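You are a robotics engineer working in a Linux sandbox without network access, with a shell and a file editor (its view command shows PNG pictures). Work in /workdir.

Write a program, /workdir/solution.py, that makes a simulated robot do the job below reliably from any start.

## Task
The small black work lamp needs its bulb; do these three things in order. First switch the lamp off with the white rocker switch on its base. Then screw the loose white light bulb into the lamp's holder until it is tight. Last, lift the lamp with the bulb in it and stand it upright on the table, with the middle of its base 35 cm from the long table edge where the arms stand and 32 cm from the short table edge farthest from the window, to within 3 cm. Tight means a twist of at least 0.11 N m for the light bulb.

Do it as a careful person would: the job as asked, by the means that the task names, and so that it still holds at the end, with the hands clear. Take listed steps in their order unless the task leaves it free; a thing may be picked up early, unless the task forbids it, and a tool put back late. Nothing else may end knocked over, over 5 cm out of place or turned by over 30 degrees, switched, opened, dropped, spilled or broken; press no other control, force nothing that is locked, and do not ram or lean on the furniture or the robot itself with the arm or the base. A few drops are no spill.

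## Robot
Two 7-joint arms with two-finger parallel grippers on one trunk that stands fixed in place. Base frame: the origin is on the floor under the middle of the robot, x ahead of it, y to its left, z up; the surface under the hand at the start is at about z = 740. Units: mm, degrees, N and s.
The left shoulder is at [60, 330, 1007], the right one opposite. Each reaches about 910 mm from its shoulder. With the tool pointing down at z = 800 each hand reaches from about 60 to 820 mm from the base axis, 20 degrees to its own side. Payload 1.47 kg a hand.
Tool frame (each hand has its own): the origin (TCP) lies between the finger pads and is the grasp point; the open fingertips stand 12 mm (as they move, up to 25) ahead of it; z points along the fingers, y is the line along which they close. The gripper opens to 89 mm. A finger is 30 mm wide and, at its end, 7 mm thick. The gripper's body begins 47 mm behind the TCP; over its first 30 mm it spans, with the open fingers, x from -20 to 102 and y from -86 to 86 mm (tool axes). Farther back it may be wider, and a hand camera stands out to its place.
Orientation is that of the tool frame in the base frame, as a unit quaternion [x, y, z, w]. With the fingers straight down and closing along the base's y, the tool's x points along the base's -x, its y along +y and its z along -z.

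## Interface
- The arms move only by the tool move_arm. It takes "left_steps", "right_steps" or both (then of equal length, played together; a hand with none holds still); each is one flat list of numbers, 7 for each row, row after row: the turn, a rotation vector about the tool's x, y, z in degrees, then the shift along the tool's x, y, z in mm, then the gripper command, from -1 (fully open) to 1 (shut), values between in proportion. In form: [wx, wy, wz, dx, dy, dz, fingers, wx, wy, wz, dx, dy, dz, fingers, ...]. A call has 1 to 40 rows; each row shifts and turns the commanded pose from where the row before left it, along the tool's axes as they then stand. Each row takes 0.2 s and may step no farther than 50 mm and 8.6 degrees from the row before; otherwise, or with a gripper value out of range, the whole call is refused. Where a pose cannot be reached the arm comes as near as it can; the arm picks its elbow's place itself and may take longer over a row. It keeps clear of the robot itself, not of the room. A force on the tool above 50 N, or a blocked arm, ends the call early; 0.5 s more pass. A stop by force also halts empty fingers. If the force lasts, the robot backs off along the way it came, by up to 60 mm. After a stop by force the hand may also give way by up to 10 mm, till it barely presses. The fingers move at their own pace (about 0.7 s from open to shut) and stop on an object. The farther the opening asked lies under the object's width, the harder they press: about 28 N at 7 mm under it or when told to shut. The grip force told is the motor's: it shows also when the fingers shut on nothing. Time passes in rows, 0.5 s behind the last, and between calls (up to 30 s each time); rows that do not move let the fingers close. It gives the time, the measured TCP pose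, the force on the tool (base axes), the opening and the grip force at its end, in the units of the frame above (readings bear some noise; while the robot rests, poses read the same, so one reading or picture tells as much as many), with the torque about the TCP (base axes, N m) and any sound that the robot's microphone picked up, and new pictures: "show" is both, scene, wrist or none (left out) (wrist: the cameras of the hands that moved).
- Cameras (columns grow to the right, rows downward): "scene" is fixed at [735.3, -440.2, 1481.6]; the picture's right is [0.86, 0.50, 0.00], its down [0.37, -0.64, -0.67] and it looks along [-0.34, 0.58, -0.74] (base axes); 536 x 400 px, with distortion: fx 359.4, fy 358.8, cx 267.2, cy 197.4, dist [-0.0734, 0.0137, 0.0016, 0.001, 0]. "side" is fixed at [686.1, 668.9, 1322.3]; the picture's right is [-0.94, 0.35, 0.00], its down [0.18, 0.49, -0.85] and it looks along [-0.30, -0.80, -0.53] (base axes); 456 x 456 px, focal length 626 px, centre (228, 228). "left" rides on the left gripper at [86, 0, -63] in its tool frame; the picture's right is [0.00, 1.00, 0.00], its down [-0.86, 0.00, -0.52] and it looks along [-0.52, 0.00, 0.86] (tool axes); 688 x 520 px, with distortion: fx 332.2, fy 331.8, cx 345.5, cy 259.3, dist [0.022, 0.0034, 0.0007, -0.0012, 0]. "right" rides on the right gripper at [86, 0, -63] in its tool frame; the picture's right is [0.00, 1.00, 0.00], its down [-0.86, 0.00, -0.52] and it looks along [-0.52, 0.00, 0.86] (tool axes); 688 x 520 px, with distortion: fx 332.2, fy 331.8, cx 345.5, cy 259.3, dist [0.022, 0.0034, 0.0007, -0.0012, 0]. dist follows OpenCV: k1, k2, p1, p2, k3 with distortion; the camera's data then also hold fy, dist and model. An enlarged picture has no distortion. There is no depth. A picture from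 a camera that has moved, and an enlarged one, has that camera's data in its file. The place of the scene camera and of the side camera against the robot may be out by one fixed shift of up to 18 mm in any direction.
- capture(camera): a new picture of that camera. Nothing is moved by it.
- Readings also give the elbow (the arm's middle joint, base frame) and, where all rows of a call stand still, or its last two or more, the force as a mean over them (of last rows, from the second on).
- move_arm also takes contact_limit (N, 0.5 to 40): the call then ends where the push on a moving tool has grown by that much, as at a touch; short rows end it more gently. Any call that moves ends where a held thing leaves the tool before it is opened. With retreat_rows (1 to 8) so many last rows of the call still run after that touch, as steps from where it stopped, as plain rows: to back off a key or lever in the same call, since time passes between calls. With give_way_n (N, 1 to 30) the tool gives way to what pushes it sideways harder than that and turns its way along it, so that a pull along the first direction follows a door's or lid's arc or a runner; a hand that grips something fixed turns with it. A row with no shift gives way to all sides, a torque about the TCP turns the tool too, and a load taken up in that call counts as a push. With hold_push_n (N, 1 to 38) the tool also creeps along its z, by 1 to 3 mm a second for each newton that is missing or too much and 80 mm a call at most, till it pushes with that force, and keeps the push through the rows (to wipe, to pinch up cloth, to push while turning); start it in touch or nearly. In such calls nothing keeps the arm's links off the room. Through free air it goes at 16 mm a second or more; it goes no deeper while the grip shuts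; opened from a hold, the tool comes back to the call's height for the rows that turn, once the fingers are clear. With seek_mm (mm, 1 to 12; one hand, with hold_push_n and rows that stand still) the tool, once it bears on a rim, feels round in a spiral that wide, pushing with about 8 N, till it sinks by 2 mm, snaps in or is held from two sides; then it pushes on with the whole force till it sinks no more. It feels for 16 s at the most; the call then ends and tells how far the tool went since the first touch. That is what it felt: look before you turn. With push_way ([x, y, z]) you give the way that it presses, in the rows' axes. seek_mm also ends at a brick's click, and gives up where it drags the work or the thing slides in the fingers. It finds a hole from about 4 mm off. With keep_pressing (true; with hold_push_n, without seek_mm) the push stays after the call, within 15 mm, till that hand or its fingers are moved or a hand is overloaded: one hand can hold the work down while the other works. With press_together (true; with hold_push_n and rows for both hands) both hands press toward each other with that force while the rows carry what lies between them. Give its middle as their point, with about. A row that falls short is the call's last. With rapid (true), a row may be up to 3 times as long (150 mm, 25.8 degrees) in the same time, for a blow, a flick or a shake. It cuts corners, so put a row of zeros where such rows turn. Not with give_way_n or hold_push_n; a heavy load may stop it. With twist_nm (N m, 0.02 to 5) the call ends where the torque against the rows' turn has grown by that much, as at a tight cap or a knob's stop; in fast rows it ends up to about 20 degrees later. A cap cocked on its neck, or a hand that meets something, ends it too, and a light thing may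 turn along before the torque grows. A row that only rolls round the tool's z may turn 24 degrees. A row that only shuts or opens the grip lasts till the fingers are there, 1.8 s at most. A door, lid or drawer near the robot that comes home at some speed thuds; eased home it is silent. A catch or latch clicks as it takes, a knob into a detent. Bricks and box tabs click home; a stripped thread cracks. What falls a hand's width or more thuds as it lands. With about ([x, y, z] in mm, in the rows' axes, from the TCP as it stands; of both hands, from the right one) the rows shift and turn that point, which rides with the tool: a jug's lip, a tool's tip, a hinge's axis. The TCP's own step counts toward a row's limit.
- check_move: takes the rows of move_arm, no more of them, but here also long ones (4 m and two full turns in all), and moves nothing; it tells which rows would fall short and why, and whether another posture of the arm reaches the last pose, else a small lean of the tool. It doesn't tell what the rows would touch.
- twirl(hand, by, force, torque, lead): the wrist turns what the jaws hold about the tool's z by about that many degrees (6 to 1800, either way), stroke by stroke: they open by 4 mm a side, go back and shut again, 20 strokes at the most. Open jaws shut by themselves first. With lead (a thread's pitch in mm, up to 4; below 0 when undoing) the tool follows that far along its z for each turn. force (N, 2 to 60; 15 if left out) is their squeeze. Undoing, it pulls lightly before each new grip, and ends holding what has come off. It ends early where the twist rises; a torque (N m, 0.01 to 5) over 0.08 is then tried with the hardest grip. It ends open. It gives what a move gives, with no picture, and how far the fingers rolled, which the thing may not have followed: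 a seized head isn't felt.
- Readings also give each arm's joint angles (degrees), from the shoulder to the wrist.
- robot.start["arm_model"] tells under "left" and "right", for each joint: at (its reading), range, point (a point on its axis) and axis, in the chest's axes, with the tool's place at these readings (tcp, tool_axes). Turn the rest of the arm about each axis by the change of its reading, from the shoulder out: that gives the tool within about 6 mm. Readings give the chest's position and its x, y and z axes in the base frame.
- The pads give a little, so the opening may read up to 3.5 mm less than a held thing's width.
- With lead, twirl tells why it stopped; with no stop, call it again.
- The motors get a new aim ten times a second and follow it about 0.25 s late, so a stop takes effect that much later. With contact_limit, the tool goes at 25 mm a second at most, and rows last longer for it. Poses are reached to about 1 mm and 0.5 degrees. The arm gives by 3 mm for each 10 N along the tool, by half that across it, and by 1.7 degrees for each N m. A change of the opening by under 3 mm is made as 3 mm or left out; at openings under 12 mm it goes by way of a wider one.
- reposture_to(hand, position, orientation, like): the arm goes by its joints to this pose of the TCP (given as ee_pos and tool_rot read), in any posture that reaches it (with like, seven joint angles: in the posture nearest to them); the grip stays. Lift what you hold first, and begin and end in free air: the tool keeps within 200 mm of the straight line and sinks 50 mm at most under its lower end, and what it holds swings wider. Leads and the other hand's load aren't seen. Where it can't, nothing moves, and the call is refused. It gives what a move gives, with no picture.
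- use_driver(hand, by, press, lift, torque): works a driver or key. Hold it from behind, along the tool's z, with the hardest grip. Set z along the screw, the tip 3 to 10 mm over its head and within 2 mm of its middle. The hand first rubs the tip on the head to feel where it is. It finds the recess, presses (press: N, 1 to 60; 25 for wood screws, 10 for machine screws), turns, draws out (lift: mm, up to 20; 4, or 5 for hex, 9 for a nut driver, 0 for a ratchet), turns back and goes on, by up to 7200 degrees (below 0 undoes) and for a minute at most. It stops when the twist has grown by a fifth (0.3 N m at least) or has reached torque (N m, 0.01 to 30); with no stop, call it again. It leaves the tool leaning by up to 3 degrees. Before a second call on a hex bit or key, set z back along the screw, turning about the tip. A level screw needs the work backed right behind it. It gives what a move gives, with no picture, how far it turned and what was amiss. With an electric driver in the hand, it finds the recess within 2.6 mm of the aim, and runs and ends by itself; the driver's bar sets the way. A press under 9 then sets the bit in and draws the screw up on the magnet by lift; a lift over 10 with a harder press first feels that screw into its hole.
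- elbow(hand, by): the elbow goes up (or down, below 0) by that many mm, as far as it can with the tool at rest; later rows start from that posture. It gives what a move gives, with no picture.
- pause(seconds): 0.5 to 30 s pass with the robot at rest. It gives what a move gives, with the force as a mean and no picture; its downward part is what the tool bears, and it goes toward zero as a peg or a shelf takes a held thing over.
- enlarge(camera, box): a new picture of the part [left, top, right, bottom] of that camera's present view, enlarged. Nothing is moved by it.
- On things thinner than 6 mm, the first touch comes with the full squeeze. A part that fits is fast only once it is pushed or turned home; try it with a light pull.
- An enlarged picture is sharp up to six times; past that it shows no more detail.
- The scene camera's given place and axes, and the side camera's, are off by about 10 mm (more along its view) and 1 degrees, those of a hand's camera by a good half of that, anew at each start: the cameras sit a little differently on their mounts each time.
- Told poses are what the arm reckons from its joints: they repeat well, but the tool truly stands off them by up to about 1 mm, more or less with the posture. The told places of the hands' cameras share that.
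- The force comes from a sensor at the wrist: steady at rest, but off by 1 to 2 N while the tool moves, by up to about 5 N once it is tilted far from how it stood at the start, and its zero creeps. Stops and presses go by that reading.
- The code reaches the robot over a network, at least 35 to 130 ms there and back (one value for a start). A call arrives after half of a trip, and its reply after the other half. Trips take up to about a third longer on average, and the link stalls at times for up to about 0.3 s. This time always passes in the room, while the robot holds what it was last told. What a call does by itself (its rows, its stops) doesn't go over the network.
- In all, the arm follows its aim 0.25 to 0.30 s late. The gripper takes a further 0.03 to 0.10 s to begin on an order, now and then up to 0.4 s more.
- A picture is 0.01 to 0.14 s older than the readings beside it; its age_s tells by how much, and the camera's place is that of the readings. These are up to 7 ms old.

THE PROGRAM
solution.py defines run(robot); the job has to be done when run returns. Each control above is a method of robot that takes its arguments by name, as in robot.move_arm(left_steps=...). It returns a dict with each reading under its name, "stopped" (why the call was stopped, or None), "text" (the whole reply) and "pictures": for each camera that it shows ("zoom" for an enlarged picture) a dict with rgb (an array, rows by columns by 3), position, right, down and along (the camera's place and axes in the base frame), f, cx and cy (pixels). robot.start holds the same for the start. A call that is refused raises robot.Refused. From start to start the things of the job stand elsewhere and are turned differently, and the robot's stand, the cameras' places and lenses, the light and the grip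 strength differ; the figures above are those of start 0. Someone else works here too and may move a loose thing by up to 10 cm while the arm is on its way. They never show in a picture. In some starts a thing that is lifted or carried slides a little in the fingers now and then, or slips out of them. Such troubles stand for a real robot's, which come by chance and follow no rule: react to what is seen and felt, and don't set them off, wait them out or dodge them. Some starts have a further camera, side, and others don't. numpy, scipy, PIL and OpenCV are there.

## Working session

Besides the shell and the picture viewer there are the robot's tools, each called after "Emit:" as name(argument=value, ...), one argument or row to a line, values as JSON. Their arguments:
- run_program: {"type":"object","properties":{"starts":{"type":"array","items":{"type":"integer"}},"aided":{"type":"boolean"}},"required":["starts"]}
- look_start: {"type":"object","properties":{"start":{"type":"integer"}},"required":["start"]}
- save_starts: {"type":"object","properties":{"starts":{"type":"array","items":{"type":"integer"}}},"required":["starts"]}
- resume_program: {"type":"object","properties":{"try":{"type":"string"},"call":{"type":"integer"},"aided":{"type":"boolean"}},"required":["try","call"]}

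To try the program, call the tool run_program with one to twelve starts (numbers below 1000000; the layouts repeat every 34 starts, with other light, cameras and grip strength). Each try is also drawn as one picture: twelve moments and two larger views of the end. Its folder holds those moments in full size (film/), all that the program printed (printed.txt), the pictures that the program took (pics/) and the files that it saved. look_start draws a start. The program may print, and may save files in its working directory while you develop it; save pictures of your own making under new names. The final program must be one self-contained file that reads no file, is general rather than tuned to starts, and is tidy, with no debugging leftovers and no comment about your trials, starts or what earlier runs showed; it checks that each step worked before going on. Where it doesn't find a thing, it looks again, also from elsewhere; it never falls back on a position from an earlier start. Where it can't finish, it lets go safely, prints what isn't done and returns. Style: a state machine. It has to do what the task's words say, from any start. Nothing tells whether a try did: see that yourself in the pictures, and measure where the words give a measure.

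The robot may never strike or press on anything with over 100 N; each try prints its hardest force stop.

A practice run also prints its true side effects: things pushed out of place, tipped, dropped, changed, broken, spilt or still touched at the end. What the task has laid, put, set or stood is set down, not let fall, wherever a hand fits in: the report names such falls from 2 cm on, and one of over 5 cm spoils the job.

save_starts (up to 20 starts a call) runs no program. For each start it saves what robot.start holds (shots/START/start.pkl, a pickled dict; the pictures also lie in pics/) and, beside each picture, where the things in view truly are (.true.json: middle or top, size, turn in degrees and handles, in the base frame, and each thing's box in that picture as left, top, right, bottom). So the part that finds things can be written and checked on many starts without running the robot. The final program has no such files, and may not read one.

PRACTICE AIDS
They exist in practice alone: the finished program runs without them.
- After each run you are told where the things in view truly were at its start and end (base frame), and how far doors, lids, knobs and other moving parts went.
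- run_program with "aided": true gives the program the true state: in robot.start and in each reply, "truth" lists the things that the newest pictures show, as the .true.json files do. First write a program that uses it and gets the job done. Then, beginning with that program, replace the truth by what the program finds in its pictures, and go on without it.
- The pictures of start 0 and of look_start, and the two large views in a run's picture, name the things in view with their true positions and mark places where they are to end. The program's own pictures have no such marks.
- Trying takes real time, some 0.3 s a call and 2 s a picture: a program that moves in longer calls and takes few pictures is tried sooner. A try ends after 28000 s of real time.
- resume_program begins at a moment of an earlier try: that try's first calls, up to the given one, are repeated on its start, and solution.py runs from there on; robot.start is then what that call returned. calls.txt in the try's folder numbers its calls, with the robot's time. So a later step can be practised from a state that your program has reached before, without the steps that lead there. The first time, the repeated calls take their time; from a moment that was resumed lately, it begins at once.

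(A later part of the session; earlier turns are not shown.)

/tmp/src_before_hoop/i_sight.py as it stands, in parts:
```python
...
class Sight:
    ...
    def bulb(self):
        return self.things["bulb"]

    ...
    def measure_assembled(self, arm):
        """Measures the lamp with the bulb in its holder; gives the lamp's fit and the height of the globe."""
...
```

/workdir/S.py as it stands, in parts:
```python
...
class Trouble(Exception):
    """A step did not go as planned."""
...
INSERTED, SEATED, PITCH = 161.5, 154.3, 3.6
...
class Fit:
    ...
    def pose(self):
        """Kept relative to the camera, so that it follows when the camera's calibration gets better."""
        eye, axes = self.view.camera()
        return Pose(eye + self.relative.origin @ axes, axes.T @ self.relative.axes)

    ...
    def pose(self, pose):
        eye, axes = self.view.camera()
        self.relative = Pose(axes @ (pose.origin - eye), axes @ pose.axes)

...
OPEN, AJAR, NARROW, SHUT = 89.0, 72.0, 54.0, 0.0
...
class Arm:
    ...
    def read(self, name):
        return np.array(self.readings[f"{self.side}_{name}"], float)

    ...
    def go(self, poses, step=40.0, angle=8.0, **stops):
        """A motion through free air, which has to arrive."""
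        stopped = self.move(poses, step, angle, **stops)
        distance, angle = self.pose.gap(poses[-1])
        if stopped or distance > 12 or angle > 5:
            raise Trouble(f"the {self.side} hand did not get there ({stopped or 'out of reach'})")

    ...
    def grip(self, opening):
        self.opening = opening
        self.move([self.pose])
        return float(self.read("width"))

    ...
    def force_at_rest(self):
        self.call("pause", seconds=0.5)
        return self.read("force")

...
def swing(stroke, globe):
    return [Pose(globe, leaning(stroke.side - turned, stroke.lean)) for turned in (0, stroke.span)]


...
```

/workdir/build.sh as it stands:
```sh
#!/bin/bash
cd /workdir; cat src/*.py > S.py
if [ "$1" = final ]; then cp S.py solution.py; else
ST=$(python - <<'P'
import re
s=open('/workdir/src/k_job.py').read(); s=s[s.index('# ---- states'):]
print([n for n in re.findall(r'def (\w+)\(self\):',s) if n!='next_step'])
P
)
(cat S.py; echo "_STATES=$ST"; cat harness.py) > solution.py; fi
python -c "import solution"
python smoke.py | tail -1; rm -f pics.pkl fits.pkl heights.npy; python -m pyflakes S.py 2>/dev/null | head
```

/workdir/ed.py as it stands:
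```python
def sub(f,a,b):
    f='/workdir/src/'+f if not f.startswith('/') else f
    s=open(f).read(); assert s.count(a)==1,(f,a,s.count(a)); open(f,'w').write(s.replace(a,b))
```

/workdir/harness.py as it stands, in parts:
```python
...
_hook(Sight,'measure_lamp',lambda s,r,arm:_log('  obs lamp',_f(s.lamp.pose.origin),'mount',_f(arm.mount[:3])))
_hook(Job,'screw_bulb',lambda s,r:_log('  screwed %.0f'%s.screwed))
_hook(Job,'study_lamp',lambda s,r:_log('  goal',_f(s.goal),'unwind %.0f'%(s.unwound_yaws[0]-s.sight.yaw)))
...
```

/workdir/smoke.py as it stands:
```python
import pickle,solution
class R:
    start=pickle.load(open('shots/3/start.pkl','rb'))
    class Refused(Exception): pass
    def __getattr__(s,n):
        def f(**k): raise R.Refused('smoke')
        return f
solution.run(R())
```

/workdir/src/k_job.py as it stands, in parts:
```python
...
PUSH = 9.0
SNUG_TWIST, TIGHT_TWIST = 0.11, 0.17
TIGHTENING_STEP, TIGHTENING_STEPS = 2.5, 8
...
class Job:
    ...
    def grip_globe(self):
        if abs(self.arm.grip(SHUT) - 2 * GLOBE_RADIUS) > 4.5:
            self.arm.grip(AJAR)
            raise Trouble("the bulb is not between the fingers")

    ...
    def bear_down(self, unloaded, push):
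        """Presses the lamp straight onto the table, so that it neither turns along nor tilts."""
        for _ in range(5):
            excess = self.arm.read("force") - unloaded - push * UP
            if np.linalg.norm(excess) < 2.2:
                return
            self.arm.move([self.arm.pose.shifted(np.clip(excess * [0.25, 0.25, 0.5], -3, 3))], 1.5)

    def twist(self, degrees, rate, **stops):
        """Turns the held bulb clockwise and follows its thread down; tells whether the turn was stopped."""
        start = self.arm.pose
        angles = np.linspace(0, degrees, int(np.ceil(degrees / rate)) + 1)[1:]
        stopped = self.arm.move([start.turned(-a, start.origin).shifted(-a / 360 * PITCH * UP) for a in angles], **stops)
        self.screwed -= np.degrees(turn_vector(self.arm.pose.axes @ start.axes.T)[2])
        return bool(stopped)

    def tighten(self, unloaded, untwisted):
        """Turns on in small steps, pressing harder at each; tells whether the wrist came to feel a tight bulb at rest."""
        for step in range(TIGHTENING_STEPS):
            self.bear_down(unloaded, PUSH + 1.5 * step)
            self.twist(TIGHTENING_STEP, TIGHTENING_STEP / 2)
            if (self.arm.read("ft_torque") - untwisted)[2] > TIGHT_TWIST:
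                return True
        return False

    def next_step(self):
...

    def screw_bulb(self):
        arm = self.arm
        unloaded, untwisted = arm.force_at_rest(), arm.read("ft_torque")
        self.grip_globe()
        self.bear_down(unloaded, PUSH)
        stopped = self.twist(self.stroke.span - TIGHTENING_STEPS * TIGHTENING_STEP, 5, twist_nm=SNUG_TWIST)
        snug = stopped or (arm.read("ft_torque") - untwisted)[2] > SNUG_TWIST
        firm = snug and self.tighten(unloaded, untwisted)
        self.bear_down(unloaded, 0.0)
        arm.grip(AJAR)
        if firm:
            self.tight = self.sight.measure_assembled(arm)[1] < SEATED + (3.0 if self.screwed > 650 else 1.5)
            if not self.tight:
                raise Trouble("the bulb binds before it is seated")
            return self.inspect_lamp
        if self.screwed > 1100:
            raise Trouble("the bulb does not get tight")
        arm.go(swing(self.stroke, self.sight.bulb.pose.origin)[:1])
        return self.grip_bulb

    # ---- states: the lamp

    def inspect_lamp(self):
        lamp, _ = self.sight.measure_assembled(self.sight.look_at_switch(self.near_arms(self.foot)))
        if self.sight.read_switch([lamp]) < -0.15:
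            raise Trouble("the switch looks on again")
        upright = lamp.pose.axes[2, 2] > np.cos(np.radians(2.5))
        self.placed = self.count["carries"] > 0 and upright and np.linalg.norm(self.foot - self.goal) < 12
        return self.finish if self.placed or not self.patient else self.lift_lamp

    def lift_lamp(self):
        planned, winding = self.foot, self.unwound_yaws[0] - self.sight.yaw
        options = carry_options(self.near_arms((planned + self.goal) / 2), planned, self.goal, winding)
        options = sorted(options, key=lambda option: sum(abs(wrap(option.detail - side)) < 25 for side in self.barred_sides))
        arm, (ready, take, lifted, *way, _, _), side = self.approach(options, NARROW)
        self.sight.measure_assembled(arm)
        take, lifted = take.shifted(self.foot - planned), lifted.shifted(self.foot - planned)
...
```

```bash
cd /workdir && python - <<'E'
from ed import sub
sub('k_job.py','''    def tighten(self, unloaded, untwisted):
        """Turns on in small steps, pressing harder at each; tells whether the wrist came to feel a tight bulb at rest."""
        for step in range(TIGHTENING_STEPS):
            self.bear_down(unloaded, PUSH + 1.5 * step)
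            self.twist(TIGHTENING_STEP, TIGHTENING_STEP / 2)
            if (self.arm.read("ft_torque") - untwisted)[2] > TIGHT_TWIST:
                return True
        return False
''','''    def release_globe(self, unloaded):
        self.bear_down(unloaded, 0.0)
        self.arm.grip(AJAR)
''')
sub('k_job.py','''    def screw_bulb(self):
        arm = self.arm
        unloaded, untwisted = arm.force_at_rest(), arm.read("ft_torque")
        self.grip_globe()
        self.bear_down(unloaded, PUSH)
        stopped = self.twist(self.stroke.span - TIGHTENING_STEPS * TIGHTENING_STEP, 5, twist_nm=SNUG_TWIST)
        snug = stopped or (arm.read("ft_torque") - untwisted)[2] > SNUG_TWIST
        firm = snug and self.tighten(unloaded, untwisted)
        self.bear_down(unloaded, 0.0)
        arm.grip(AJAR)
        if firm:
            self.tight = self.sight.measure_assembled(arm)[1] < SEATED + (3.0 if self.screwed > 650 else 1.5)
            if not self.tight:
                raise Trouble("the bulb binds before it is seated")
            return self.inspect_lamp
        if self.screwed > 1100:
            raise Trouble("the bulb does not get tight")
        arm.go(swing(self.stroke, self.sight.bulb.pose.origin)[:1])
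        return self.grip_bulb
''','''    def screw_bulb(self):
        unloaded = self.arm.force_at_rest()
        self.grip_globe()
        self.bear_down(unloaded, PUSH)
        snug = self.twist(self.stroke.span - TIGHTENING_STEPS * TIGHTENING_STEP, 5, twist_nm=SNUG_TWIST)
        self.release_globe(unloaded)
        return self.tighten_bulb if snug else self.swing_back

    def tighten_bulb(self):
        """Turns on in small steps, pressing harder at each, until the wrist feels a tight bulb at rest.

        The wrist sensor's zero changes as the hand turns, so it is taken anew here, with the fingers open.
        """
        arm = self.arm
        unloaded, untwisted = arm.force_at_rest(), arm.read("ft_torque")
        self.grip_globe()
        for step in range(TIGHTENING_STEPS):
            self.bear_down(unloaded, PUSH + 1.5 * step)
            self.twist(TIGHTENING_STEP, TIGHTENING_STEP / 2)
            firm = (arm.read("ft_torque") - untwisted)[2] > TIGHT_TWISTS[min(self.count["tightenings"], 2)]
            if firm:
                break
        self.release_globe(unloaded)
        seated = self.sight.measure_assembled(arm)[1] < SEATED + (3.0 if self.screwed > 650 else 1.5)
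        self.count["tightenings"] += seated
        self.tight = firm and seated
        if firm and not seated:
            raise Trouble("the bulb binds before it is seated")
        return self.inspect_lamp if self.tight else self.swing_back

    def swing_back(self):
        if self.screwed > 1100:
            raise Trouble("the bulb does not get tight")
        self.arm.go(swing(self.stroke, self.sight.bulb.pose.origin)[:1])
        return self.grip_bulb
''')
sub('k_job.py','SNUG_TWIST, TIGHT_TWIST = 0.11, 0.17','SNUG_TWIST, TIGHT_TWISTS = 0.11, (0.17, 0.17, 0.15)')
E
grep -n "screw_bulb" harness.py; sed -i "s/^_hook(Job,'screw_bulb',lambda s,r:_log('  screwed %.0f'%s.screwed))/&\n_hook(Job,'tighten_bulb',lambda s,r:_log('  tightened %.0f'%s.screwed,s.tight))/" harness.py; ./build.sh; cat src/i_sight.py | sed -n 1,139p
```

```text
83:_hook(Job,'screw_bulb',lambda s,r:_log('  screwed %.0f'%s.screwed))
Not done: switching the lamp off, screwing the bulb in, standing the lamp at its place.


# ---------------------------------------------------------------- seeing

STATIONS = [((300, 170, -15), (450, 160, 8), (430, 170, 25)), ((290, 200, -5), (400, 240, 14), (480, 150, 22))]


def looking(arm, target, side, dip, distance, roll):
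    """The option of looking down at `target` from azimuth `side`, the camera rolled about its line of sight."""
    sight = -heading(side) * np.cos(np.radians(dip)) - UP * np.sin(np.radians(dip))
    axes = turn(np.radians(roll) * sight) @ leaning(side, CAMERA_DIP - dip)
    return Option(arm, [Pose(target - distance * sight - axes @ CAMERA_PLACE, axes)])


def fit_lamp(view, guess, search, screens=()):
    """The lamp's fit near `guess`; where that is poor, the lamp is also sought leaning to any side."""
    fits = [Fit(view, LAMP, [guess], search, 2.0, screens)]
    if fits[0].support < 0.6:
        holder = guess.place(HOLDER_GRIP_HEIGHT * UP)
        tilts = [turn(np.radians(7) * axis) @ guess.axes for axis in heading(np.arange(0, 360, 45.0))]
        fits.append(Fit(view, LAMP, [Pose(holder - HOLDER_GRIP_HEIGHT * axes[:, 2], axes) for axes in tilts], search, 3.0, screens))
    return max(fits, key=lambda fit: fit.support)


class Sight:
    """What the cameras have found out about the lamp, the bulb and the room."""

    def __init__(self, arms, planner):
        self.arms, self.planner, self.things = arms, planner, planner.things
        self.views, self.surveyed, self.sighted = planner.room.views, [], []
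        self.looks, self.surveys = Counter(), 0
        self.yaw = 0.0
        for arm in arms:
            planner.room.add(View(arm.readings["pictures"][arm.side], arm.mount, arm.hand))

    @property
    def lamp(self):
        return self.things["lamp"]

    @property
    def bulb(self):
        return self.things["bulb"]

    def latest(self, count):
        return list(self.views)[-count:]

    def expect(self, name, pose):
        self.things[name] = Thing(LAMP if name == "lamp" else BULB, pose)
        self.planner.room.leave_out(pose.origin, 50 if name == "lamp" else 40)

    def expect_assembled(self, foot, height):
        self.expect("lamp", Pose(foot, UPRIGHT))
        self.expect("bulb", Pose(foot + height * UP, UPRIGHT))

    def survey(self, arms):
        """Looks over the table from six stations, from other ones every second time."""
        self.surveys += 1
        for (x, y, lean), sign in itertools.product(STATIONS[1 - self.surveys % 2], (1, -1)):
            arm = max(arms, key=lambda arm: sign * arm.shoulder[1])
            station = Pose(on_table((x, sign * y), 335), leaning(180, lean))
            self.planner.approach([Option(arm, [station])], OPEN, alone=len(arms) == 1)
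            self.planner.room.add(arm.view())
        self.surveyed = self.latest(6)

    def look(self, arms, target, sides):
        """Brings one of the hands' cameras to look at `target` from one of the azimuths `sides`; gives that arm."""
        options = [looking(arm, target, side, dip, distance, roll) for distance in (240, 300) for side in sides
                   for dip in (50, 58) for roll in (0, 30, -30) for arm in arms]
        arm = self.planner.approach(options, OPEN, margins=(20, 25, 25)).arm
        self.planner.room.add(arm.view())
        return arm

    def look_at_lamp(self, arms, sides):
        return self.look(arms, self.lamp.pose.place(33 * UP), sides)

    def look_at_switch(self, arms):
        sides = sorted(range(90, 271, 15), key=lambda side: abs(abs(wrap(side - self.yaw)) - 70) + abs(side - 220) / 4)
        return self.look_at_lamp(arms, sides[:5])

    def measure_lamp(self, arm):
        """Measures the standing lamp from where the hand is, which also improves the cameras' calibration."""
        screens = [thing for thing in self.things.values() if thing is not self.lamp]
        fit = Fit(arm.view(self.lamp.hull), LAMP, [self.lamp.pose], 20, screens=screens)
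        if fit.support < 0.6:
            raise Trouble("the lamp is not where it was expected")
        shift = (fit.pose.origin - self.lamp.pose.origin) * [1, 1, 0]
        if self.looks[arm] >= 2 and np.linalg.norm(shift) > 6:
            self.expect("lamp", self.lamp.pose.shifted(shift))
        if not self.lamp.sightings:
            self.sighted.append(self.lamp)
        self.lamp.sightings.append(fit)
        self.looks[arm] += 1
        calibrate([each.mount for each in self.arms], self.sighted)
        return fit

    def read_switch(self, fits):
        """Notes how the lamp is turned, and gives how much its rocker looks switched off."""
        reading = read_rocker(fits)
        if not reading:
            raise Trouble("the switch was not seen")
        self.yaw += wrap(reading[0] - self.yaw)
        return reading[1]

    def measure_bulb(self, view, guesses, search):
        """Measures the bulb while it is out of the lamp, on the table or in the hand."""
        fit = max((Fit(view, BULB, [guess], search, 5.0, [self.lamp]) for guess in guesses), key=lambda fit: fit.support)
        if fit.support < 0.55:
            raise Trouble("the bulb is not where it was expected")
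        return fit.pose

    def find_bulb(self):
        """Finds the loose bulb, standing or lying, in the last survey and measures it from near by."""
        found = [(*best_place([globe_likeness(view, GRID + height * UP) for view in self.surveyed]), height)
                 for height in (CAP_DEPTH, GLOBE_RADIUS)]
        foot, likeness, height = max(found, key=lambda place: place[1])
        if likeness < 0.3:
            raise Trouble("the bulb was not found")
        globe = foot + height * UP
        self.expect("bulb", Pose(globe, UPRIGHT))
        wanted = (225, 170, 260, 130)[(self.surveys - 1) % 4]
        arm = self.look(self.arms, globe, sorted(range(120, 271, 15), key=lambda side: abs(side - wanted)))
        view = arm.view(on_table(globe) + np.r_[80 * heading(np.arange(0, 360, 45.0)), [110 * UP]])
        self.expect("bulb", self.measure_bulb(view, loose_bulb_guesses(view, globe), 8))
        self.planner.room.leave_out(self.bulb.pose.place(-55 * UP), 28)

    def measure_assembled(self, arm):
        """Measures the lamp with the bulb in its holder; gives the lamp's fit and the height of the globe."""
        view = arm.view(np.r_[self.lamp.hull, self.bulb.hull])
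        lamp = fit_lamp(view, self.lamp.pose, 15, [self.bulb])
        if lamp.support < 0.55:
            raise Trouble("the lamp is not where it was expected")
        guess = Pose(lamp.pose.place((self.bulb.pose.origin[2] - TABLE_Z) * UP), lamp.pose.axes)
        bulb = Fit(view, BULB, [guess], 8, 2.0, [Thing(LAMP, lamp.pose)])
        if bulb.support < 0.5:
            raise Trouble("the bulb is not in the holder")
        height = lamp.pose.local(bulb.pose.place(-45 * UP))[2] + 45
        foot = on_table(lamp.pose.place(HOLDER_GRIP_HEIGHT * UP))
        self.expect_assembled(foot if np.linalg.norm(foot - self.lamp.pose.origin) > 2.5 else self.lamp.pose.origin, height)
        return lamp, height
```

```bash
cd /workdir && python - <<'E'
from ed import sub
sub('k_job.py','''        unloaded = self.arm.force_at_rest()
        self.grip_globe()
        self.bear_down(unloaded, PUSH)
        snug = self.twist(self.stroke.span - TIGHTENING_STEPS * TIGHTENING_STEP, 5, twist_nm=SNUG_TWIST)
        self.release_globe(unloaded)
        return self.tighten_bulb if snug else self.swing_back
''','''        arm = self.arm
        unloaded = arm.force_at_rest()
        self.grip_globe()
        self.bear_down(unloaded, PUSH)
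        stopped = self.twist(self.stroke.span - TIGHTENING_STEPS * TIGHTENING_STEP, 5, twist_nm=SNUG_TWIST)
        twisted = arm.read("ft_torque")
        self.release_globe(unloaded)
        snug = stopped or (twisted - arm.read("ft_torque"))[2] > SNUG_TWIST
        return self.tighten_bulb if snug else self.swing_back
''')
E
./build.sh
```

```text
Not done: switching the lamp off, screwing the bulb in, standing the lamp at its place.
```

Emit:
run_program(
  starts=[278552,750172,571368,16319,961834,45186,944381,567478],
  aided=true,
)

```text
start 278552: the program ran to its end; ended at 381 s after 208 calls; force stops 0; side effects: none; picture: runs/034_start278552/film.png
truly, at the start (base frame, mm): lamp switch middle [550.0, 104.0, 758.0], turned to 10.0 degrees (shut -10.0, open 10.0); work lamp middle [574.0, 97.0, 790.0], turned -111.0 degrees; table corner top [630.0, -70.0, 740.0], turned -90.0 degrees; light bulb middle [600.0, -50.0, 792.0], turned -90.0 degrees; lamp plug middle [630.0, 234.0, 806.0], turned 0.0 degrees; lamp cord middle [566.0, 216.0, 747.0]; memory stick middle [627.0, -140.0, 744.0], turned -10.0 degrees; fan speed button middle [817.0, -64.0, 1073.0], slid to -0.0 (shut 0.0, open 2.0); reset button middle [822.0, -87.0, 1074.0], slid to -0.0 (shut 0.0, open 2.0)
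truly, at the end (base frame, mm): lamp switch middle [607.0, -25.0, 758.0], turned to -10.0 degrees (shut -10.0, open 10.0); work lamp middle [629.0, -37.0, 790.0], turned -123.0 degrees; table corner top [630.0, -70.0, 740.0], turned -90.0 degrees; front spare board slot left latch middle [583.0, -610.0, 796.0], turned to 35.0 degrees (shut 0.0, open 35.0); rear spare board slot left latch middle [597.0, -615.0, 797.0], turned to 0.0 degrees (shut 0.0, open 35.0); speed dial middle [664.0, -404.0, 777.0], turned to 0.0 degrees (shut 0.0, open 270.0); processor middle [600.0, -515.0, 746.0], turned -82.0 degrees; chip tray middle [600.0, -515.0, 743.0], turned -82.0 degrees; tester switch middle [662.0, -355.0, 771.0], turned to -10.0 degrees (shut -10.0, open 10.0); block battery middle [675.0, -452.0, 753.0], turned -90.0 degrees; lamp plug middle [630.0, 234.0, 806.0], turned 0.0 degrees; fan tester middle [675.0, -402.0, 758.0], turned -90.0 degrees; memory module middle [597.0, -685.0, 804.0], turned -90.0 degrees; coin cell clip middle [663.0, -631.0, 793.0], turned to 0.0 degrees (shut 0.0, open 35.0); coin cell middle [675.0, -631.0, 790.0], turned -90.0 degrees; socket plate middle [650.0, -685.0, 792.0], turned to -0.0 degrees (shut 0.0, open 110.0)
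truly, parts that move: lamp switch turns from -10 (shut) to 10 (open) degrees: 10 at the start, -10 to 10 on the way, -10 at the end; fan speed button slides from 0 (shut) to 2 (open) mm: -0 at the start, -0 to -0 on the way, -0 at the end; reset button slides from 0 (shut) to 2 (open) mm: -0 at the start, -0 to -0 on the way, -0 at the end; power button slides from 0 (shut) to 2 (open) mm: -0 at the start, -0 to -0 on the way, -0 at the end; bit case lid turns from 0 (shut) to 150 (open) degrees: -0 at the start, -0 to -0 on the way, -0 at the end; tester switch turns from -10 (shut) to 10 (open) degrees: -10 at the start, -10 to -10 on the way, -10 at the end; speed dial turns from 0 (shut) to 270 (open) degrees: 0 at the start, 0 to 0 on the way, 0 at the end; case fan rotor turns from 0 (shut) to 360 (open) degrees: -0 at the start, -0 to -0 on the way, -0 at the end
The job is done.

start 750172: the program ran to its end; ended at 463 s after 242 calls; force stops 0; side effects: none; picture: runs/034_start750172/film.png
truly, at the start (base frame, mm): lamp switch middle [563.0, 160.0, 758.0], turned to 10.0 degrees (shut -10.0, open 10.0); work lamp middle [569.0, 136.0, 790.0], turned -170.0 degrees; table corner top [580.0, -70.0, 740.0], turned -90.0 degrees; lamp plug middle [580.0, 234.0, 806.0], turned 0.0 degrees; light bulb middle [550.0, -50.0, 792.0], turned -90.0 degrees; lamp cord middle [554.0, 193.0, 747.0]; fan speed button middle [767.0, -64.0, 1073.0], slid to -0.0 (shut 0.0, open 2.0); reset button middle [772.0, -87.0, 1074.0], slid to -0.0 (shut 0.0, open 2.0); power button middle [771.0, -33.0, 1073.0], slid to -0.0 (shut 0.0, open 2.0); memory stick middle [577.0, -140.0, 744.0], turned -10.0 degrees; memory stick middle [585.0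, -171.0, 744.0], turned -1.0 degrees; memory stick middle [577.0, -201.0, 744.0], turned 8.0 degrees; bit case lid middle [699.0, 236.0, 759.0], turned to -0.0 degrees (shut 0.0, open 150.0)
truly, at the end (base frame, mm): lamp switch middle [560.0, -18.0, 758.0], turned to -10.0 degrees (shut -10.0, open 10.0); work lamp middle [578.0, -35.0, 790.0], turned -139.0 degrees; table corner top [580.0, -70.0, 740.0], turned -90.0 degrees; speed dial middle [614.0, -404.0, 777.0], turned to 0.0 degrees (shut 0.0, open 270.0); processor middle [550.0, -515.0, 746.0], turned -82.0 degrees; tester switch middle [612.0, -355.0, 771.0], turned to -10.0 degrees (shut -10.0, open 10.0); chip tray middle [550.0, -515.0, 743.0], turned -82.0 degrees; block battery middle [625.0, -452.0, 753.0], turned -90.0 degrees; fan tester middle [625.0, -402.0, 758.0], turned -90.0 degrees; lamp plug middle [580.0, 234.0, 806.0], turned 0.0 degrees; memory module middle [547.0, -685.0, 804.0], turned -90.0 degrees; socket plate middle [600.0, -685.0, 792.0], turned to -0.0 degrees (shut 0.0, open 110.0); spare mainboard middle [605.0, -685.0, 803.0], turned -90.0 degrees; mainboard box middle [605.0, -685.0, 762.0], turned -90.0 degrees; memory stick middle [577.0, -201.0, 744.0], turned 8.0 degrees; standoff middle [762.0, -514.0, 757.0], turned 38.0 degrees
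truly, parts that move: lamp switch turns from -10 (shut) to 10 (open) degrees: 10 at the start, -10 to 10 on the way, -10 at the end; fan speed button slides from 0 (shut) to 2 (open) mm: -0 at the start, -0 to -0 on the way, -0 at the end; reset button slides from 0 (shut) to 2 (open) mm: -0 at the start, -0 to -0 on the way, -0 at the end; power button slides from 0 (shut) to 2 (open) mm: -0 at the start, -0 to -0 on the way, -0 at the end; bit case lid turns from 0 (shut) to 150 (open) degrees: -0 at the start, -0 to -0 on the way, -0 at the end; front radiator screw turns from 720 (shut) to 0 (open) degrees: 720 at the start, 720 to 720 on the way, 720 at the end; tester switch turns from -10 (shut) to 10 (open) degrees: -10 at the start, -10 to -10 on the way, -10 at the end; speed dial turns from 0 (shut) to 270 (open) degrees: 0 at the start, 0 to 0 on the way, 0 at the end
carry_lamp: the lamp slid in the fingers
lift_lamp: the lamp slid in the fingers
The job is done.

start 571368: the program ran to its end; ended at 541 s after 382 calls; force stops 0; side effects: none; picture: runs/034_start571368/film.png
truly, at the start (base frame, mm): lamp switch middle [628.0, -10.0, 758.0], turned to 10.0 degrees (shut -10.0, open 10.0); work lamp middle [646.0, -27.0, 790.0], turned -137.0 degrees; table corner top [580.0, -70.0, 740.0], turned -90.0 degrees; lamp plug middle [580.0, 234.0, 806.0], turned 0.0 degrees; light bulb middle [550.0, -50.0, 792.0], turned -90.0 degrees; lamp cord middle [593.0, 118.0, 746.0]; memory stick middle [577.0, -201.0, 744.0], turned 8.0 degrees; memory stick middle [577.0, -140.0, 744.0], turned -10.0 degrees; memory stick middle [585.0, -171.0, 744.0], turned -1.0 degrees; reset button middle [772.0, -87.0, 1074.0], slid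 to -0.0 (shut 0.0, open 2.0); fan speed button middle [767.0, -64.0, 1073.0], slid to -0.0 (shut 0.0, open 2.0); tester switch middle [612.0, -355.0, 771.0], turned to -10.0 degrees (shut -10.0, open 10.0); power button middle [771.0, -33.0, 1073.0], slid to -0.0 (shut 0.0, open 2.0); bit case lid middle [699.0, 236.0, 759.0], turned to -0.0 degrees (shut 0.0, open 150.0); bit case middle [698.0, 236.0, 748.0], turned -50.0 degrees; speed dial middle [614.0, -404.0, 777.0], turned to 0.0 degrees (shut 0.0, open 270.0)
truly, at the end (base frame, mm): lamp switch middle [560.0, -20.0, 758.0], turned to -10.0 degrees (shut -10.0, open 10.0); work lamp middle [579.0, -36.0, 790.0], turned -136.0 degrees; table corner top [580.0, -70.0, 740.0], turned -90.0 degrees; front spare board slot left latch middle [533.0, -610.0, 796.0], turned to 35.0 degrees (shut 0.0, open 35.0); rear spare board slot left latch middle [547.0, -615.0, 797.0], turned to 0.0 degrees (shut 0.0, open 35.0); processor middle [550.0, -515.0, 746.0], turned -82.0 degrees; chip tray middle [550.0, -515.0, 743.0], turned -82.0 degrees; fan tester middle [625.0, -402.0, 758.0], turned -90.0 degrees; lamp plug middle [580.0, 234.0, 806.0], turned 0.0 degrees; coin cell clip middle [613.0, -631.0, 793.0], turned to 0.0 degrees (shut 0.0, open 35.0); memory module middle [547.0, -685.0, 804.0], turned -90.0 degrees; coin cell middle [625.0, -631.0, 790.0], turned -90.0 degrees; socket plate middle [600.0, -685.0, 792.0], turned to -0.0 degrees (shut 0.0, open 110.0); spare mainboard middle [605.0, -685.0, 803.0], turned -90.0 degrees; lever catch middle [579.0, -723.0, 795.0], slid to 0.0 (shut 0.0, open 8.0); socket lever middle [598.0, -717.0, 792.0], turned to -0.0 degrees (shut 0.0, open 110.0)
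truly, parts that move: lamp switch turns from -10 (shut) to 10 (open) degrees: 10 at the start, -10 to 10 on the way, -10 at the end; reset button slides from 0 (shut) to 2 (open) mm: -0 at the start, -0 to -0 on the way, -0 at the end; fan speed button slides from 0 (shut) to 2 (open) mm: -0 at the start, -0 to -0 on the way, -0 at the end; tester switch turns from -10 (shut) to 10 (open) degrees: -10 at the start, -10 to -10 on the way, -10 at the end; power button slides from 0 (shut) to 2 (open) mm: -0 at the start, -0 to -0 on the way, -0 at the end; bit case lid turns from 0 (shut) to 150 (open) degrees: -0 at the start, -0 to -0 on the way, -0 at the end; speed dial turns from 0 (shut) to 270 (open) degrees: 0 at the start, 0 to 0 on the way, 0 at the end; front radiator screw turns from 720 (shut) to 0 (open) degrees: 720 at the start, 720 to 720 on the way, 720 at the end
The job is done.

start 16319: the program ran to its end; ended at 453 s after 231 calls; force stops 0; side effects: none; picture: runs/034_start16319/film.png
truly, at the start (base frame, mm): lamp switch middle [607.0, 86.0, 758.0], turned to 10.0 degrees (shut -10.0, open 10.0); work lamp middle [588.0, 102.0, 790.0], turned 44.0 degrees; table corner top [630.0, -70.0, 740.0], turned -90.0 degrees; light bulb middle [600.0, -50.0, 792.0], turned -90.0 degrees; lamp plug middle [630.0, 234.0, 806.0], turned 0.0 degrees; lamp cord middle [566.0, 131.0, 747.0]; memory stick middle [627.0, -140.0, 744.0], turned -10.0 degrees; fan speed button middle [817.0, -64.0, 1073.0], slid to -0.0 (shut 0.0, open 2.0); memory stick middle [635.0, -171.0, 744.0], turned -1.0 degrees; memory stick middle [627.0, -201.0, 744.0], turned 8.0 degrees; reset button middle [822.0, -87.0, 1074.0], slid to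 -0.0 (shut 0.0, open 2.0); power button middle [821.0, -33.0, 1073.0], slid to -0.0 (shut 0.0, open 2.0)
truly, at the end (base frame, mm): lamp switch middle [605.0, -38.0, 758.0], turned to -10.0 degrees (shut -10.0, open 10.0); work lamp middle [630.0, -34.0, 790.0], turned -86.0 degrees; table corner top [630.0, -70.0, 740.0], turned -90.0 degrees; front spare board slot left latch middle [583.0, -610.0, 796.0], turned to 35.0 degrees (shut 0.0, open 35.0); rear spare board slot left latch middle [597.0, -615.0, 797.0], turned to 0.0 degrees (shut 0.0, open 35.0); speed dial middle [664.0, -404.0, 777.0], turned to 0.0 degrees (shut 0.0, open 270.0); processor middle [600.0, -515.0, 746.0], turned -82.0 degrees; chip tray middle [600.0, -515.0, 743.0], turned -82.0 degrees; tester switch middle [662.0, -355.0, 771.0], turned to -10.0 degrees (shut -10.0, open 10.0); block battery middle [675.0, -452.0, 753.0], turned -90.0 degrees; fan tester middle [675.0, -402.0, 758.0], turned -90.0 degrees; memory module middle [597.0, -685.0, 804.0], turned -90.0 degrees; coin cell clip middle [663.0, -631.0, 793.0], turned to 0.0 degrees (shut 0.0, open 35.0); coin cell middle [675.0, -631.0, 790.0], turned -90.0 degrees; lamp plug middle [630.0, 234.0, 806.0], turned 0.0 degrees; socket plate middle [650.0, -685.0, 792.0], turned to -0.0 degrees (shut 0.0, open 110.0)
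truly, parts that move: lamp switch turns from -10 (shut) to 10 (open) degrees: 10 at the start, -10 to 10 on the way, -10 at the end; fan speed button slides from 0 (shut) to 2 (open) mm: -0 at the start, -0 to -0 on the way, -0 at the end; reset button slides from 0 (shut) to 2 (open) mm: -0 at the start, -0 to -0 on the way, -0 at the end; power button slides from 0 (shut) to 2 (open) mm: -0 at the start, -0 to -0 on the way, -0 at the end; bit case lid turns from 0 (shut) to 150 (open) degrees: -0 at the start, -0 to -0 on the way, -0 at the end; tester switch turns from -10 (shut) to 10 (open) degrees: -10 at the start, -10 to -10 on the way, -10 at the end; speed dial turns from 0 (shut) to 270 (open) degrees: 0 at the start, 0 to 0 on the way, 0 at the end; socket plate turns from 0 (shut) to 110 (open) degrees: -0 at the start, -0 to -0 on the way, -0 at the end
lift_lamp: the lamp slid in the fingers
The job is done.

start 961834: the program ran to its end; ended at 431 s after 227 calls; force stops 0; side effects: none; picture: runs/034_start961834/film.png
truly, at the start (base frame, mm): lamp switch middle [617.0, 77.0, 758.0], turned to 10.0 degrees (shut -10.0, open 10.0); work lamp middle [598.0, 92.0, 790.0], turned 47.0 degrees; table corner top [630.0, -120.0, 740.0], turned -90.0 degrees; light bulb middle [600.0, -100.0, 792.0], turned -90.0 degrees; lamp plug middle [630.0, 184.0, 806.0], turned 0.0 degrees; lamp cord middle [580.0, 90.0, 775.0]; memory stick middle [627.0, -190.0, 744.0], turned -10.0 degrees; memory stick middle [627.0, -251.0, 744.0], turned 8.0 degrees; memory stick middle [635.0, -221.0, 744.0], turned -1.0 degrees; fan speed button middle [817.0, -114.0, 1073.0], slid to -0.0 (shut 0.0, open 2.0); reset button middle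 [822.0, -137.0, 1074.0], slid to -0.0 (shut 0.0, open 2.0); tester switch middle [662.0, -405.0, 771.0], turned to -10.0 degrees (shut -10.0, open 10.0); power button middle [821.0, -83.0, 1073.0], slid to -0.0 (shut 0.0, open 2.0); speed dial middle [664.0, -454.0, 777.0], turned to 0.0 degrees (shut 0.0, open 270.0); bit case lid middle [749.0, 186.0, 759.0], turned to -0.0 degrees (shut 0.0, open 150.0); bit case middle [748.0, 186.0, 748.0], turned -50.0 degrees
truly, at the end (base frame, mm): lamp switch middle [606.0, -87.0, 758.0], turned to -10.0 degrees (shut -10.0, open 10.0); work lamp middle [631.0, -85.0, 790.0], turned -88.0 degrees; table corner top [630.0, -120.0, 740.0], turned -90.0 degrees; speed dial middle [664.0, -454.0, 777.0], turned to 0.0 degrees (shut 0.0, open 270.0); tester switch middle [662.0, -405.0, 771.0], turned to -10.0 degrees (shut -10.0, open 10.0); processor middle [600.0, -565.0, 746.0], turned -82.0 degrees; front spare board slot left latch middle [583.0, -660.0, 796.0], turned to 35.0 degrees (shut 0.0, open 35.0); chip tray middle [600.0, -565.0, 743.0], turned -82.0 degrees; fan tester middle [675.0, -452.0, 758.0], turned -90.0 degrees; rear spare board slot left latch middle [597.0, -665.0, 797.0], turned to 0.0 degrees (shut 0.0, open 35.0); block battery middle [675.0, -502.0, 753.0], turned -90.0 degrees; lamp plug middle [630.0, 184.0, 806.0], turned 0.0 degrees; memory stick middle [627.0, -251.0, 744.0], turned 8.0 degrees; memory module middle [597.0, -735.0, 804.0], turned -90.0 degrees; coin cell middle [675.0, -681.0, 790.0], turned -90.0 degrees; memory stick middle [635.0, -221.0, 744.0], turned -1.0 degrees
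truly, parts that move: lamp switch turns from -10 (shut) to 10 (open) degrees: 10 at the start, -10 to 10 on the way, -10 at the end; fan speed button slides from 0 (shut) to 2 (open) mm: -0 at the start, -0 to -0 on the way, -0 at the end; reset button slides from 0 (shut) to 2 (open) mm: -0 at the start, -0 to -0 on the way, -0 at the end; tester switch turns from -10 (shut) to 10 (open) degrees: -10 at the start, -10 to -10 on the way, -10 at the end; power button slides from 0 (shut) to 2 (open) mm: -0 at the start, -0 to -0 on the way, -0 at the end; speed dial turns from 0 (shut) to 270 (open) degrees: 0 at the start, 0 to 0 on the way, 0 at the end; bit case lid turns from 0 (shut) to 150 (open) degrees: -0 at the start, -0 to -0 on the way, -0 at the end; socket plate turns from 0 (shut) to 110 (open) degrees: -0 at the start, -0 to -0 on the way, -0 at the end
carry_lamp: the lamp slid in the fingers
The job is done.

start 45186: the program ran to its end; ended at 462 s after 249 calls; force stops 0; side effects: none; picture: runs/034_start45186/film.png
truly, at the start (base frame, mm): lamp switch middle [586.0, 141.0, 758.0], turned to 10.0 degrees (shut -10.0, open 10.0); work lamp middle [564.0, 130.0, 790.0], turned 112.0 degrees; table corner top [580.0, -70.0, 740.0], turned -90.0 degrees; light bulb middle [550.0, -50.0, 792.0], turned -90.0 degrees; fan speed button middle [767.0, -64.0, 1073.0], slid to -0.0 (shut 0.0, open 2.0); memory stick middle [577.0, -140.0, 744.0], turned -10.0 degrees; reset button middle [772.0, -87.0, 1074.0], slid to -0.0 (shut 0.0, open 2.0); lamp plug middle [580.0, 234.0, 806.0], turned 0.0 degrees; power button middle [771.0, -33.0, 1073.0], slid to -0.0 (shut 0.0, open 2.0); memory stick middle [585.0, -171.0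, 744.0], turned -1.0 degrees; memory stick middle [577.0, -201.0, 744.0], turned 8.0 degrees; lamp cord middle [570.0, 170.0, 749.0]
truly, at the end (base frame, mm): lamp switch middle [562.0, -20.0, 758.0], turned to -10.0 degrees (shut -10.0, open 10.0); work lamp middle [581.0, -37.0, 790.0], turned -137.0 degrees; table corner top [580.0, -70.0, 740.0], turned -90.0 degrees; lamp plug middle [580.0, 234.0, 806.0], turned 0.0 degrees; speed dial middle [614.0, -404.0, 777.0], turned to 0.0 degrees (shut 0.0, open 270.0); tester switch middle [612.0, -355.0, 771.0], turned to -10.0 degrees (shut -10.0, open 10.0); front spare board slot left latch middle [533.0, -610.0, 796.0], turned to 35.0 degrees (shut 0.0, open 35.0); processor middle [550.0, -515.0, 746.0], turned -82.0 degrees; chip tray middle [550.0, -515.0, 743.0], turned -82.0 degrees; rear spare board slot left latch middle [547.0, -615.0, 797.0], turned to 0.0 degrees (shut 0.0, open 35.0); fan tester middle [625.0, -402.0, 758.0], turned -90.0 degrees; block battery middle [625.0, -452.0, 753.0], turned -90.0 degrees; memory stick middle [577.0, -201.0, 744.0], turned 8.0 degrees; memory module middle [547.0, -685.0, 804.0], turned -90.0 degrees; bit case lid middle [699.0, 236.0, 759.0], turned to -0.0 degrees (shut 0.0, open 150.0); coin cell clip middle [613.0, -631.0, 793.0], turned to 0.0 degrees (shut 0.0, open 35.0)
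truly, parts that move: lamp switch turns from -10 (shut) to 10 (open) degrees: 10 at the start, -10 to 10 on the way, -10 at the end; fan speed button slides from 0 (shut) to 2 (open) mm: -0 at the start, -0 to -0 on the way, -0 at the end; reset button slides from 0 (shut) to 2 (open) mm: -0 at the start, -0 to -0 on the way, -0 at the end; power button slides from 0 (shut) to 2 (open) mm: -0 at the start, -0 to -0 on the way, -0 at the end; bit case lid turns from 0 (shut) to 150 (open) degrees: -0 at the start, -0 to -0 on the way, -0 at the end; tester switch turns from -10 (shut) to 10 (open) degrees: -10 at the start, -10 to -10 on the way, -10 at the end; speed dial turns from 0 (shut) to 270 (open) degrees: 0 at the start, 0 to 0 on the way, 0 at the end; socket plate turns from 0 (shut) to 110 (open) degrees: -0 at the start, -0 to -0 on the way, -0 at the end
lift_lamp: the lamp slid in the fingers
The job is done.

start 944381: the program ran to its end; ended at 547 s after 316 calls; force stops 0; side effects: none; picture: runs/034_start944381/film.png
truly, at the start (base frame, mm): lamp switch middle [722.0, 113.0, 758.0], turned to 10.0 degrees (shut -10.0, open 10.0); work lamp middle [698.0, 108.0, 790.0], turned 99.0 degrees; table corner top [630.0, -70.0, 740.0], turned -90.0 degrees; light bulb middle [600.0, -50.0, 792.0], turned -90.0 degrees; memory stick middle [627.0, -140.0, 744.0], turned -10.0 degrees; memory stick middle [627.0, -201.0, 744.0], turned 8.0 degrees; lamp plug middle [630.0, 234.0, 806.0], turned 0.0 degrees; memory stick middle [635.0, -171.0, 744.0], turned -1.0 degrees; tester switch middle [662.0, -355.0, 771.0], turned to -10.0 degrees (shut -10.0, open 10.0); reset button middle [822.0, -87.0, 1074.0], slid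 to -0.0 (shut 0.0, open 2.0); fan speed button middle [817.0, -64.0, 1073.0], slid to -0.0 (shut 0.0, open 2.0); speed dial middle [664.0, -404.0, 777.0], turned to 0.0 degrees (shut 0.0, open 270.0); power button middle [821.0, -33.0, 1073.0], slid to -0.0 (shut 0.0, open 2.0); fan tester middle [675.0, -402.0, 758.0], turned -90.0 degrees; lamp cord middle [683.0, 141.0, 751.0]
truly, at the end (base frame, mm): lamp switch middle [621.0, -12.0, 758.0], turned to -10.0 degrees (shut -10.0, open 10.0); work lamp middle [628.0, -36.0, 790.0], turned -168.0 degrees; table corner top [630.0, -70.0, 740.0], turned -90.0 degrees; front spare board slot left latch middle [583.0, -610.0, 796.0], turned to 35.0 degrees (shut 0.0, open 35.0); rear spare board slot left latch middle [597.0, -615.0, 797.0], turned to 0.0 degrees (shut 0.0, open 35.0); speed dial middle [664.0, -404.0, 777.0], turned to 0.0 degrees (shut 0.0, open 270.0); processor middle [600.0, -515.0, 746.0], turned -82.0 degrees; chip tray middle [600.0, -515.0, 743.0], turned -82.0 degrees; tester switch middle [662.0, -355.0, 771.0], turned to -10.0 degrees (shut -10.0, open 10.0); lamp plug middle [630.0, 234.0, 806.0], turned 0.0 degrees; block battery middle [675.0, -452.0, 753.0], turned -90.0 degrees; fan tester middle [675.0, -402.0, 758.0], turned -90.0 degrees; memory module middle [597.0, -685.0, 804.0], turned -90.0 degrees; coin cell clip middle [663.0, -631.0, 793.0], turned to 0.0 degrees (shut 0.0, open 35.0); coin cell middle [675.0, -631.0, 790.0], turned -90.0 degrees; socket plate middle [650.0, -685.0, 792.0], turned to -0.0 degrees (shut 0.0, open 110.0)
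truly, parts that move: lamp switch turns from -10 (shut) to 10 (open) degrees: 10 at the start, -10 to 10 on the way, -10 at the end; tester switch turns from -10 (shut) to 10 (open) degrees: -10 at the start, -10 to -10 on the way, -10 at the end; reset button slides from 0 (shut) to 2 (open) mm: -0 at the start, -0 to -0 on the way, -0 at the end; fan speed button slides from 0 (shut) to 2 (open) mm: -0 at the start, -0 to -0 on the way, -0 at the end; speed dial turns from 0 (shut) to 270 (open) degrees: 0 at the start, 0 to 0 on the way, 0 at the end; power button slides from 0 (shut) to 2 (open) mm: -0 at the start, -0 to -0 on the way, -0 at the end; bit case lid turns from 0 (shut) to 150 (open) degrees: -0 at the start, -0 to -0 on the way, -0 at the end; front computer slot left latch turns from 0 (shut) to 35 (open) degrees: 0 at the start, 0 to 0 on the way, 0 at the end
insert_bulb: no clear way was found
The job is done.

start 567478: the program ran to its end; ended at 410 s after 243 calls; force stops 0; side effects: none; picture: runs/034_start567478/film.png
truly, at the start (base frame, mm): lamp switch middle [591.0, 171.0, 758.0], turned to 10.0 degrees (shut -10.0, open 10.0); work lamp middle [567.0, 164.0, 790.0], turned 102.0 degrees; table corner top [530.0, -20.0, 740.0], turned -90.0 degrees; light bulb middle [500.0, 0.0, 792.0], turned -90.0 degrees; reset button middle [722.0, -37.0, 1074.0], slid to -0.0 (shut 0.0, open 2.0); fan speed button middle [717.0, -13.0, 1073.0], slid to -0.0 (shut 0.0, open 2.0); power button middle [721.0, 17.0, 1073.0], slid to -0.0 (shut 0.0, open 2.0); memory stick middle [527.0, -90.0, 744.0], turned -10.0 degrees; memory stick middle [527.0, -151.0, 744.0], turned 8.0 degrees; memory stick middle [535.0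, -120.0, 744.0], turned -1.0 degrees; tester switch middle [562.0, -305.0, 771.0], turned to -10.0 degrees (shut -10.0, open 10.0); lamp plug middle [530.0, 284.0, 806.0], turned 0.0 degrees; speed dial middle [564.0, -354.0, 777.0], turned to 0.0 degrees (shut 0.0, open 270.0); fan tester middle [575.0, -352.0, 758.0], turned -90.0 degrees; block battery middle [575.0, -401.0, 753.0], turned -90.0 degrees; lamp cord middle [557.0, 197.0, 751.0]
truly, at the end (base frame, mm): lamp switch middle [511.0, 33.0, 758.0], turned to -10.0 degrees (shut -10.0, open 10.0); work lamp middle [529.0, 15.0, 790.0], turned -139.0 degrees; table corner top [530.0, -20.0, 740.0], turned -90.0 degrees; front spare board slot left latch middle [483.0, -560.0, 796.0], turned to 35.0 degrees (shut 0.0, open 35.0); rear spare board slot left latch middle [497.0, -565.0, 797.0], turned to 0.0 degrees (shut 0.0, open 35.0); lamp plug middle [530.0, 284.0, 806.0], turned 0.0 degrees; speed dial middle [564.0, -354.0, 777.0], turned to 0.0 degrees (shut 0.0, open 270.0); processor middle [500.0, -465.0, 746.0], turned -82.0 degrees; coin cell clip middle [563.0, -581.0, 793.0], turned to 0.0 degrees (shut 0.0, open 35.0); chip tray middle [500.0, -465.0, 743.0], turned -82.0 degrees; memory module middle [497.0, -635.0, 804.0], turned -90.0 degrees; coin cell middle [575.0, -581.0, 790.0], turned -90.0 degrees; block battery middle [575.0, -401.0, 753.0], turned -90.0 degrees; tester switch middle [562.0, -305.0, 771.0], turned to -10.0 degrees (shut -10.0, open 10.0); fan tester middle [575.0, -352.0, 758.0], turned -90.0 degrees; socket plate middle [550.0, -635.0, 792.0], turned to -0.0 degrees (shut 0.0, open 110.0)
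truly, parts that move: lamp switch turns from -10 (shut) to 10 (open) degrees: 10 at the start, -10 to 10 on the way, -10 at the end; reset button slides from 0 (shut) to 2 (open) mm: -0 at the start, -0 to -0 on the way, -0 at the end; fan speed button slides from 0 (shut) to 2 (open) mm: -0 at the start, -0 to -0 on the way, -0 at the end; power button slides from 0 (shut) to 2 (open) mm: -0 at the start, -0 to -0 on the way, -0 at the end; tester switch turns from -10 (shut) to 10 (open) degrees: -10 at the start, -10 to -10 on the way, -10 at the end; speed dial turns from 0 (shut) to 270 (open) degrees: 0 at the start, 0 to 0 on the way, 0 at the end; bit case lid turns from 0 (shut) to 150 (open) degrees: -0 at the start, -0 to -0 on the way, -0 at the end; front computer slot left latch turns from 0 (shut) to 35 (open) degrees: 0 at the start, 0 to 0 on the way, 0 at the end
The job is done.
```

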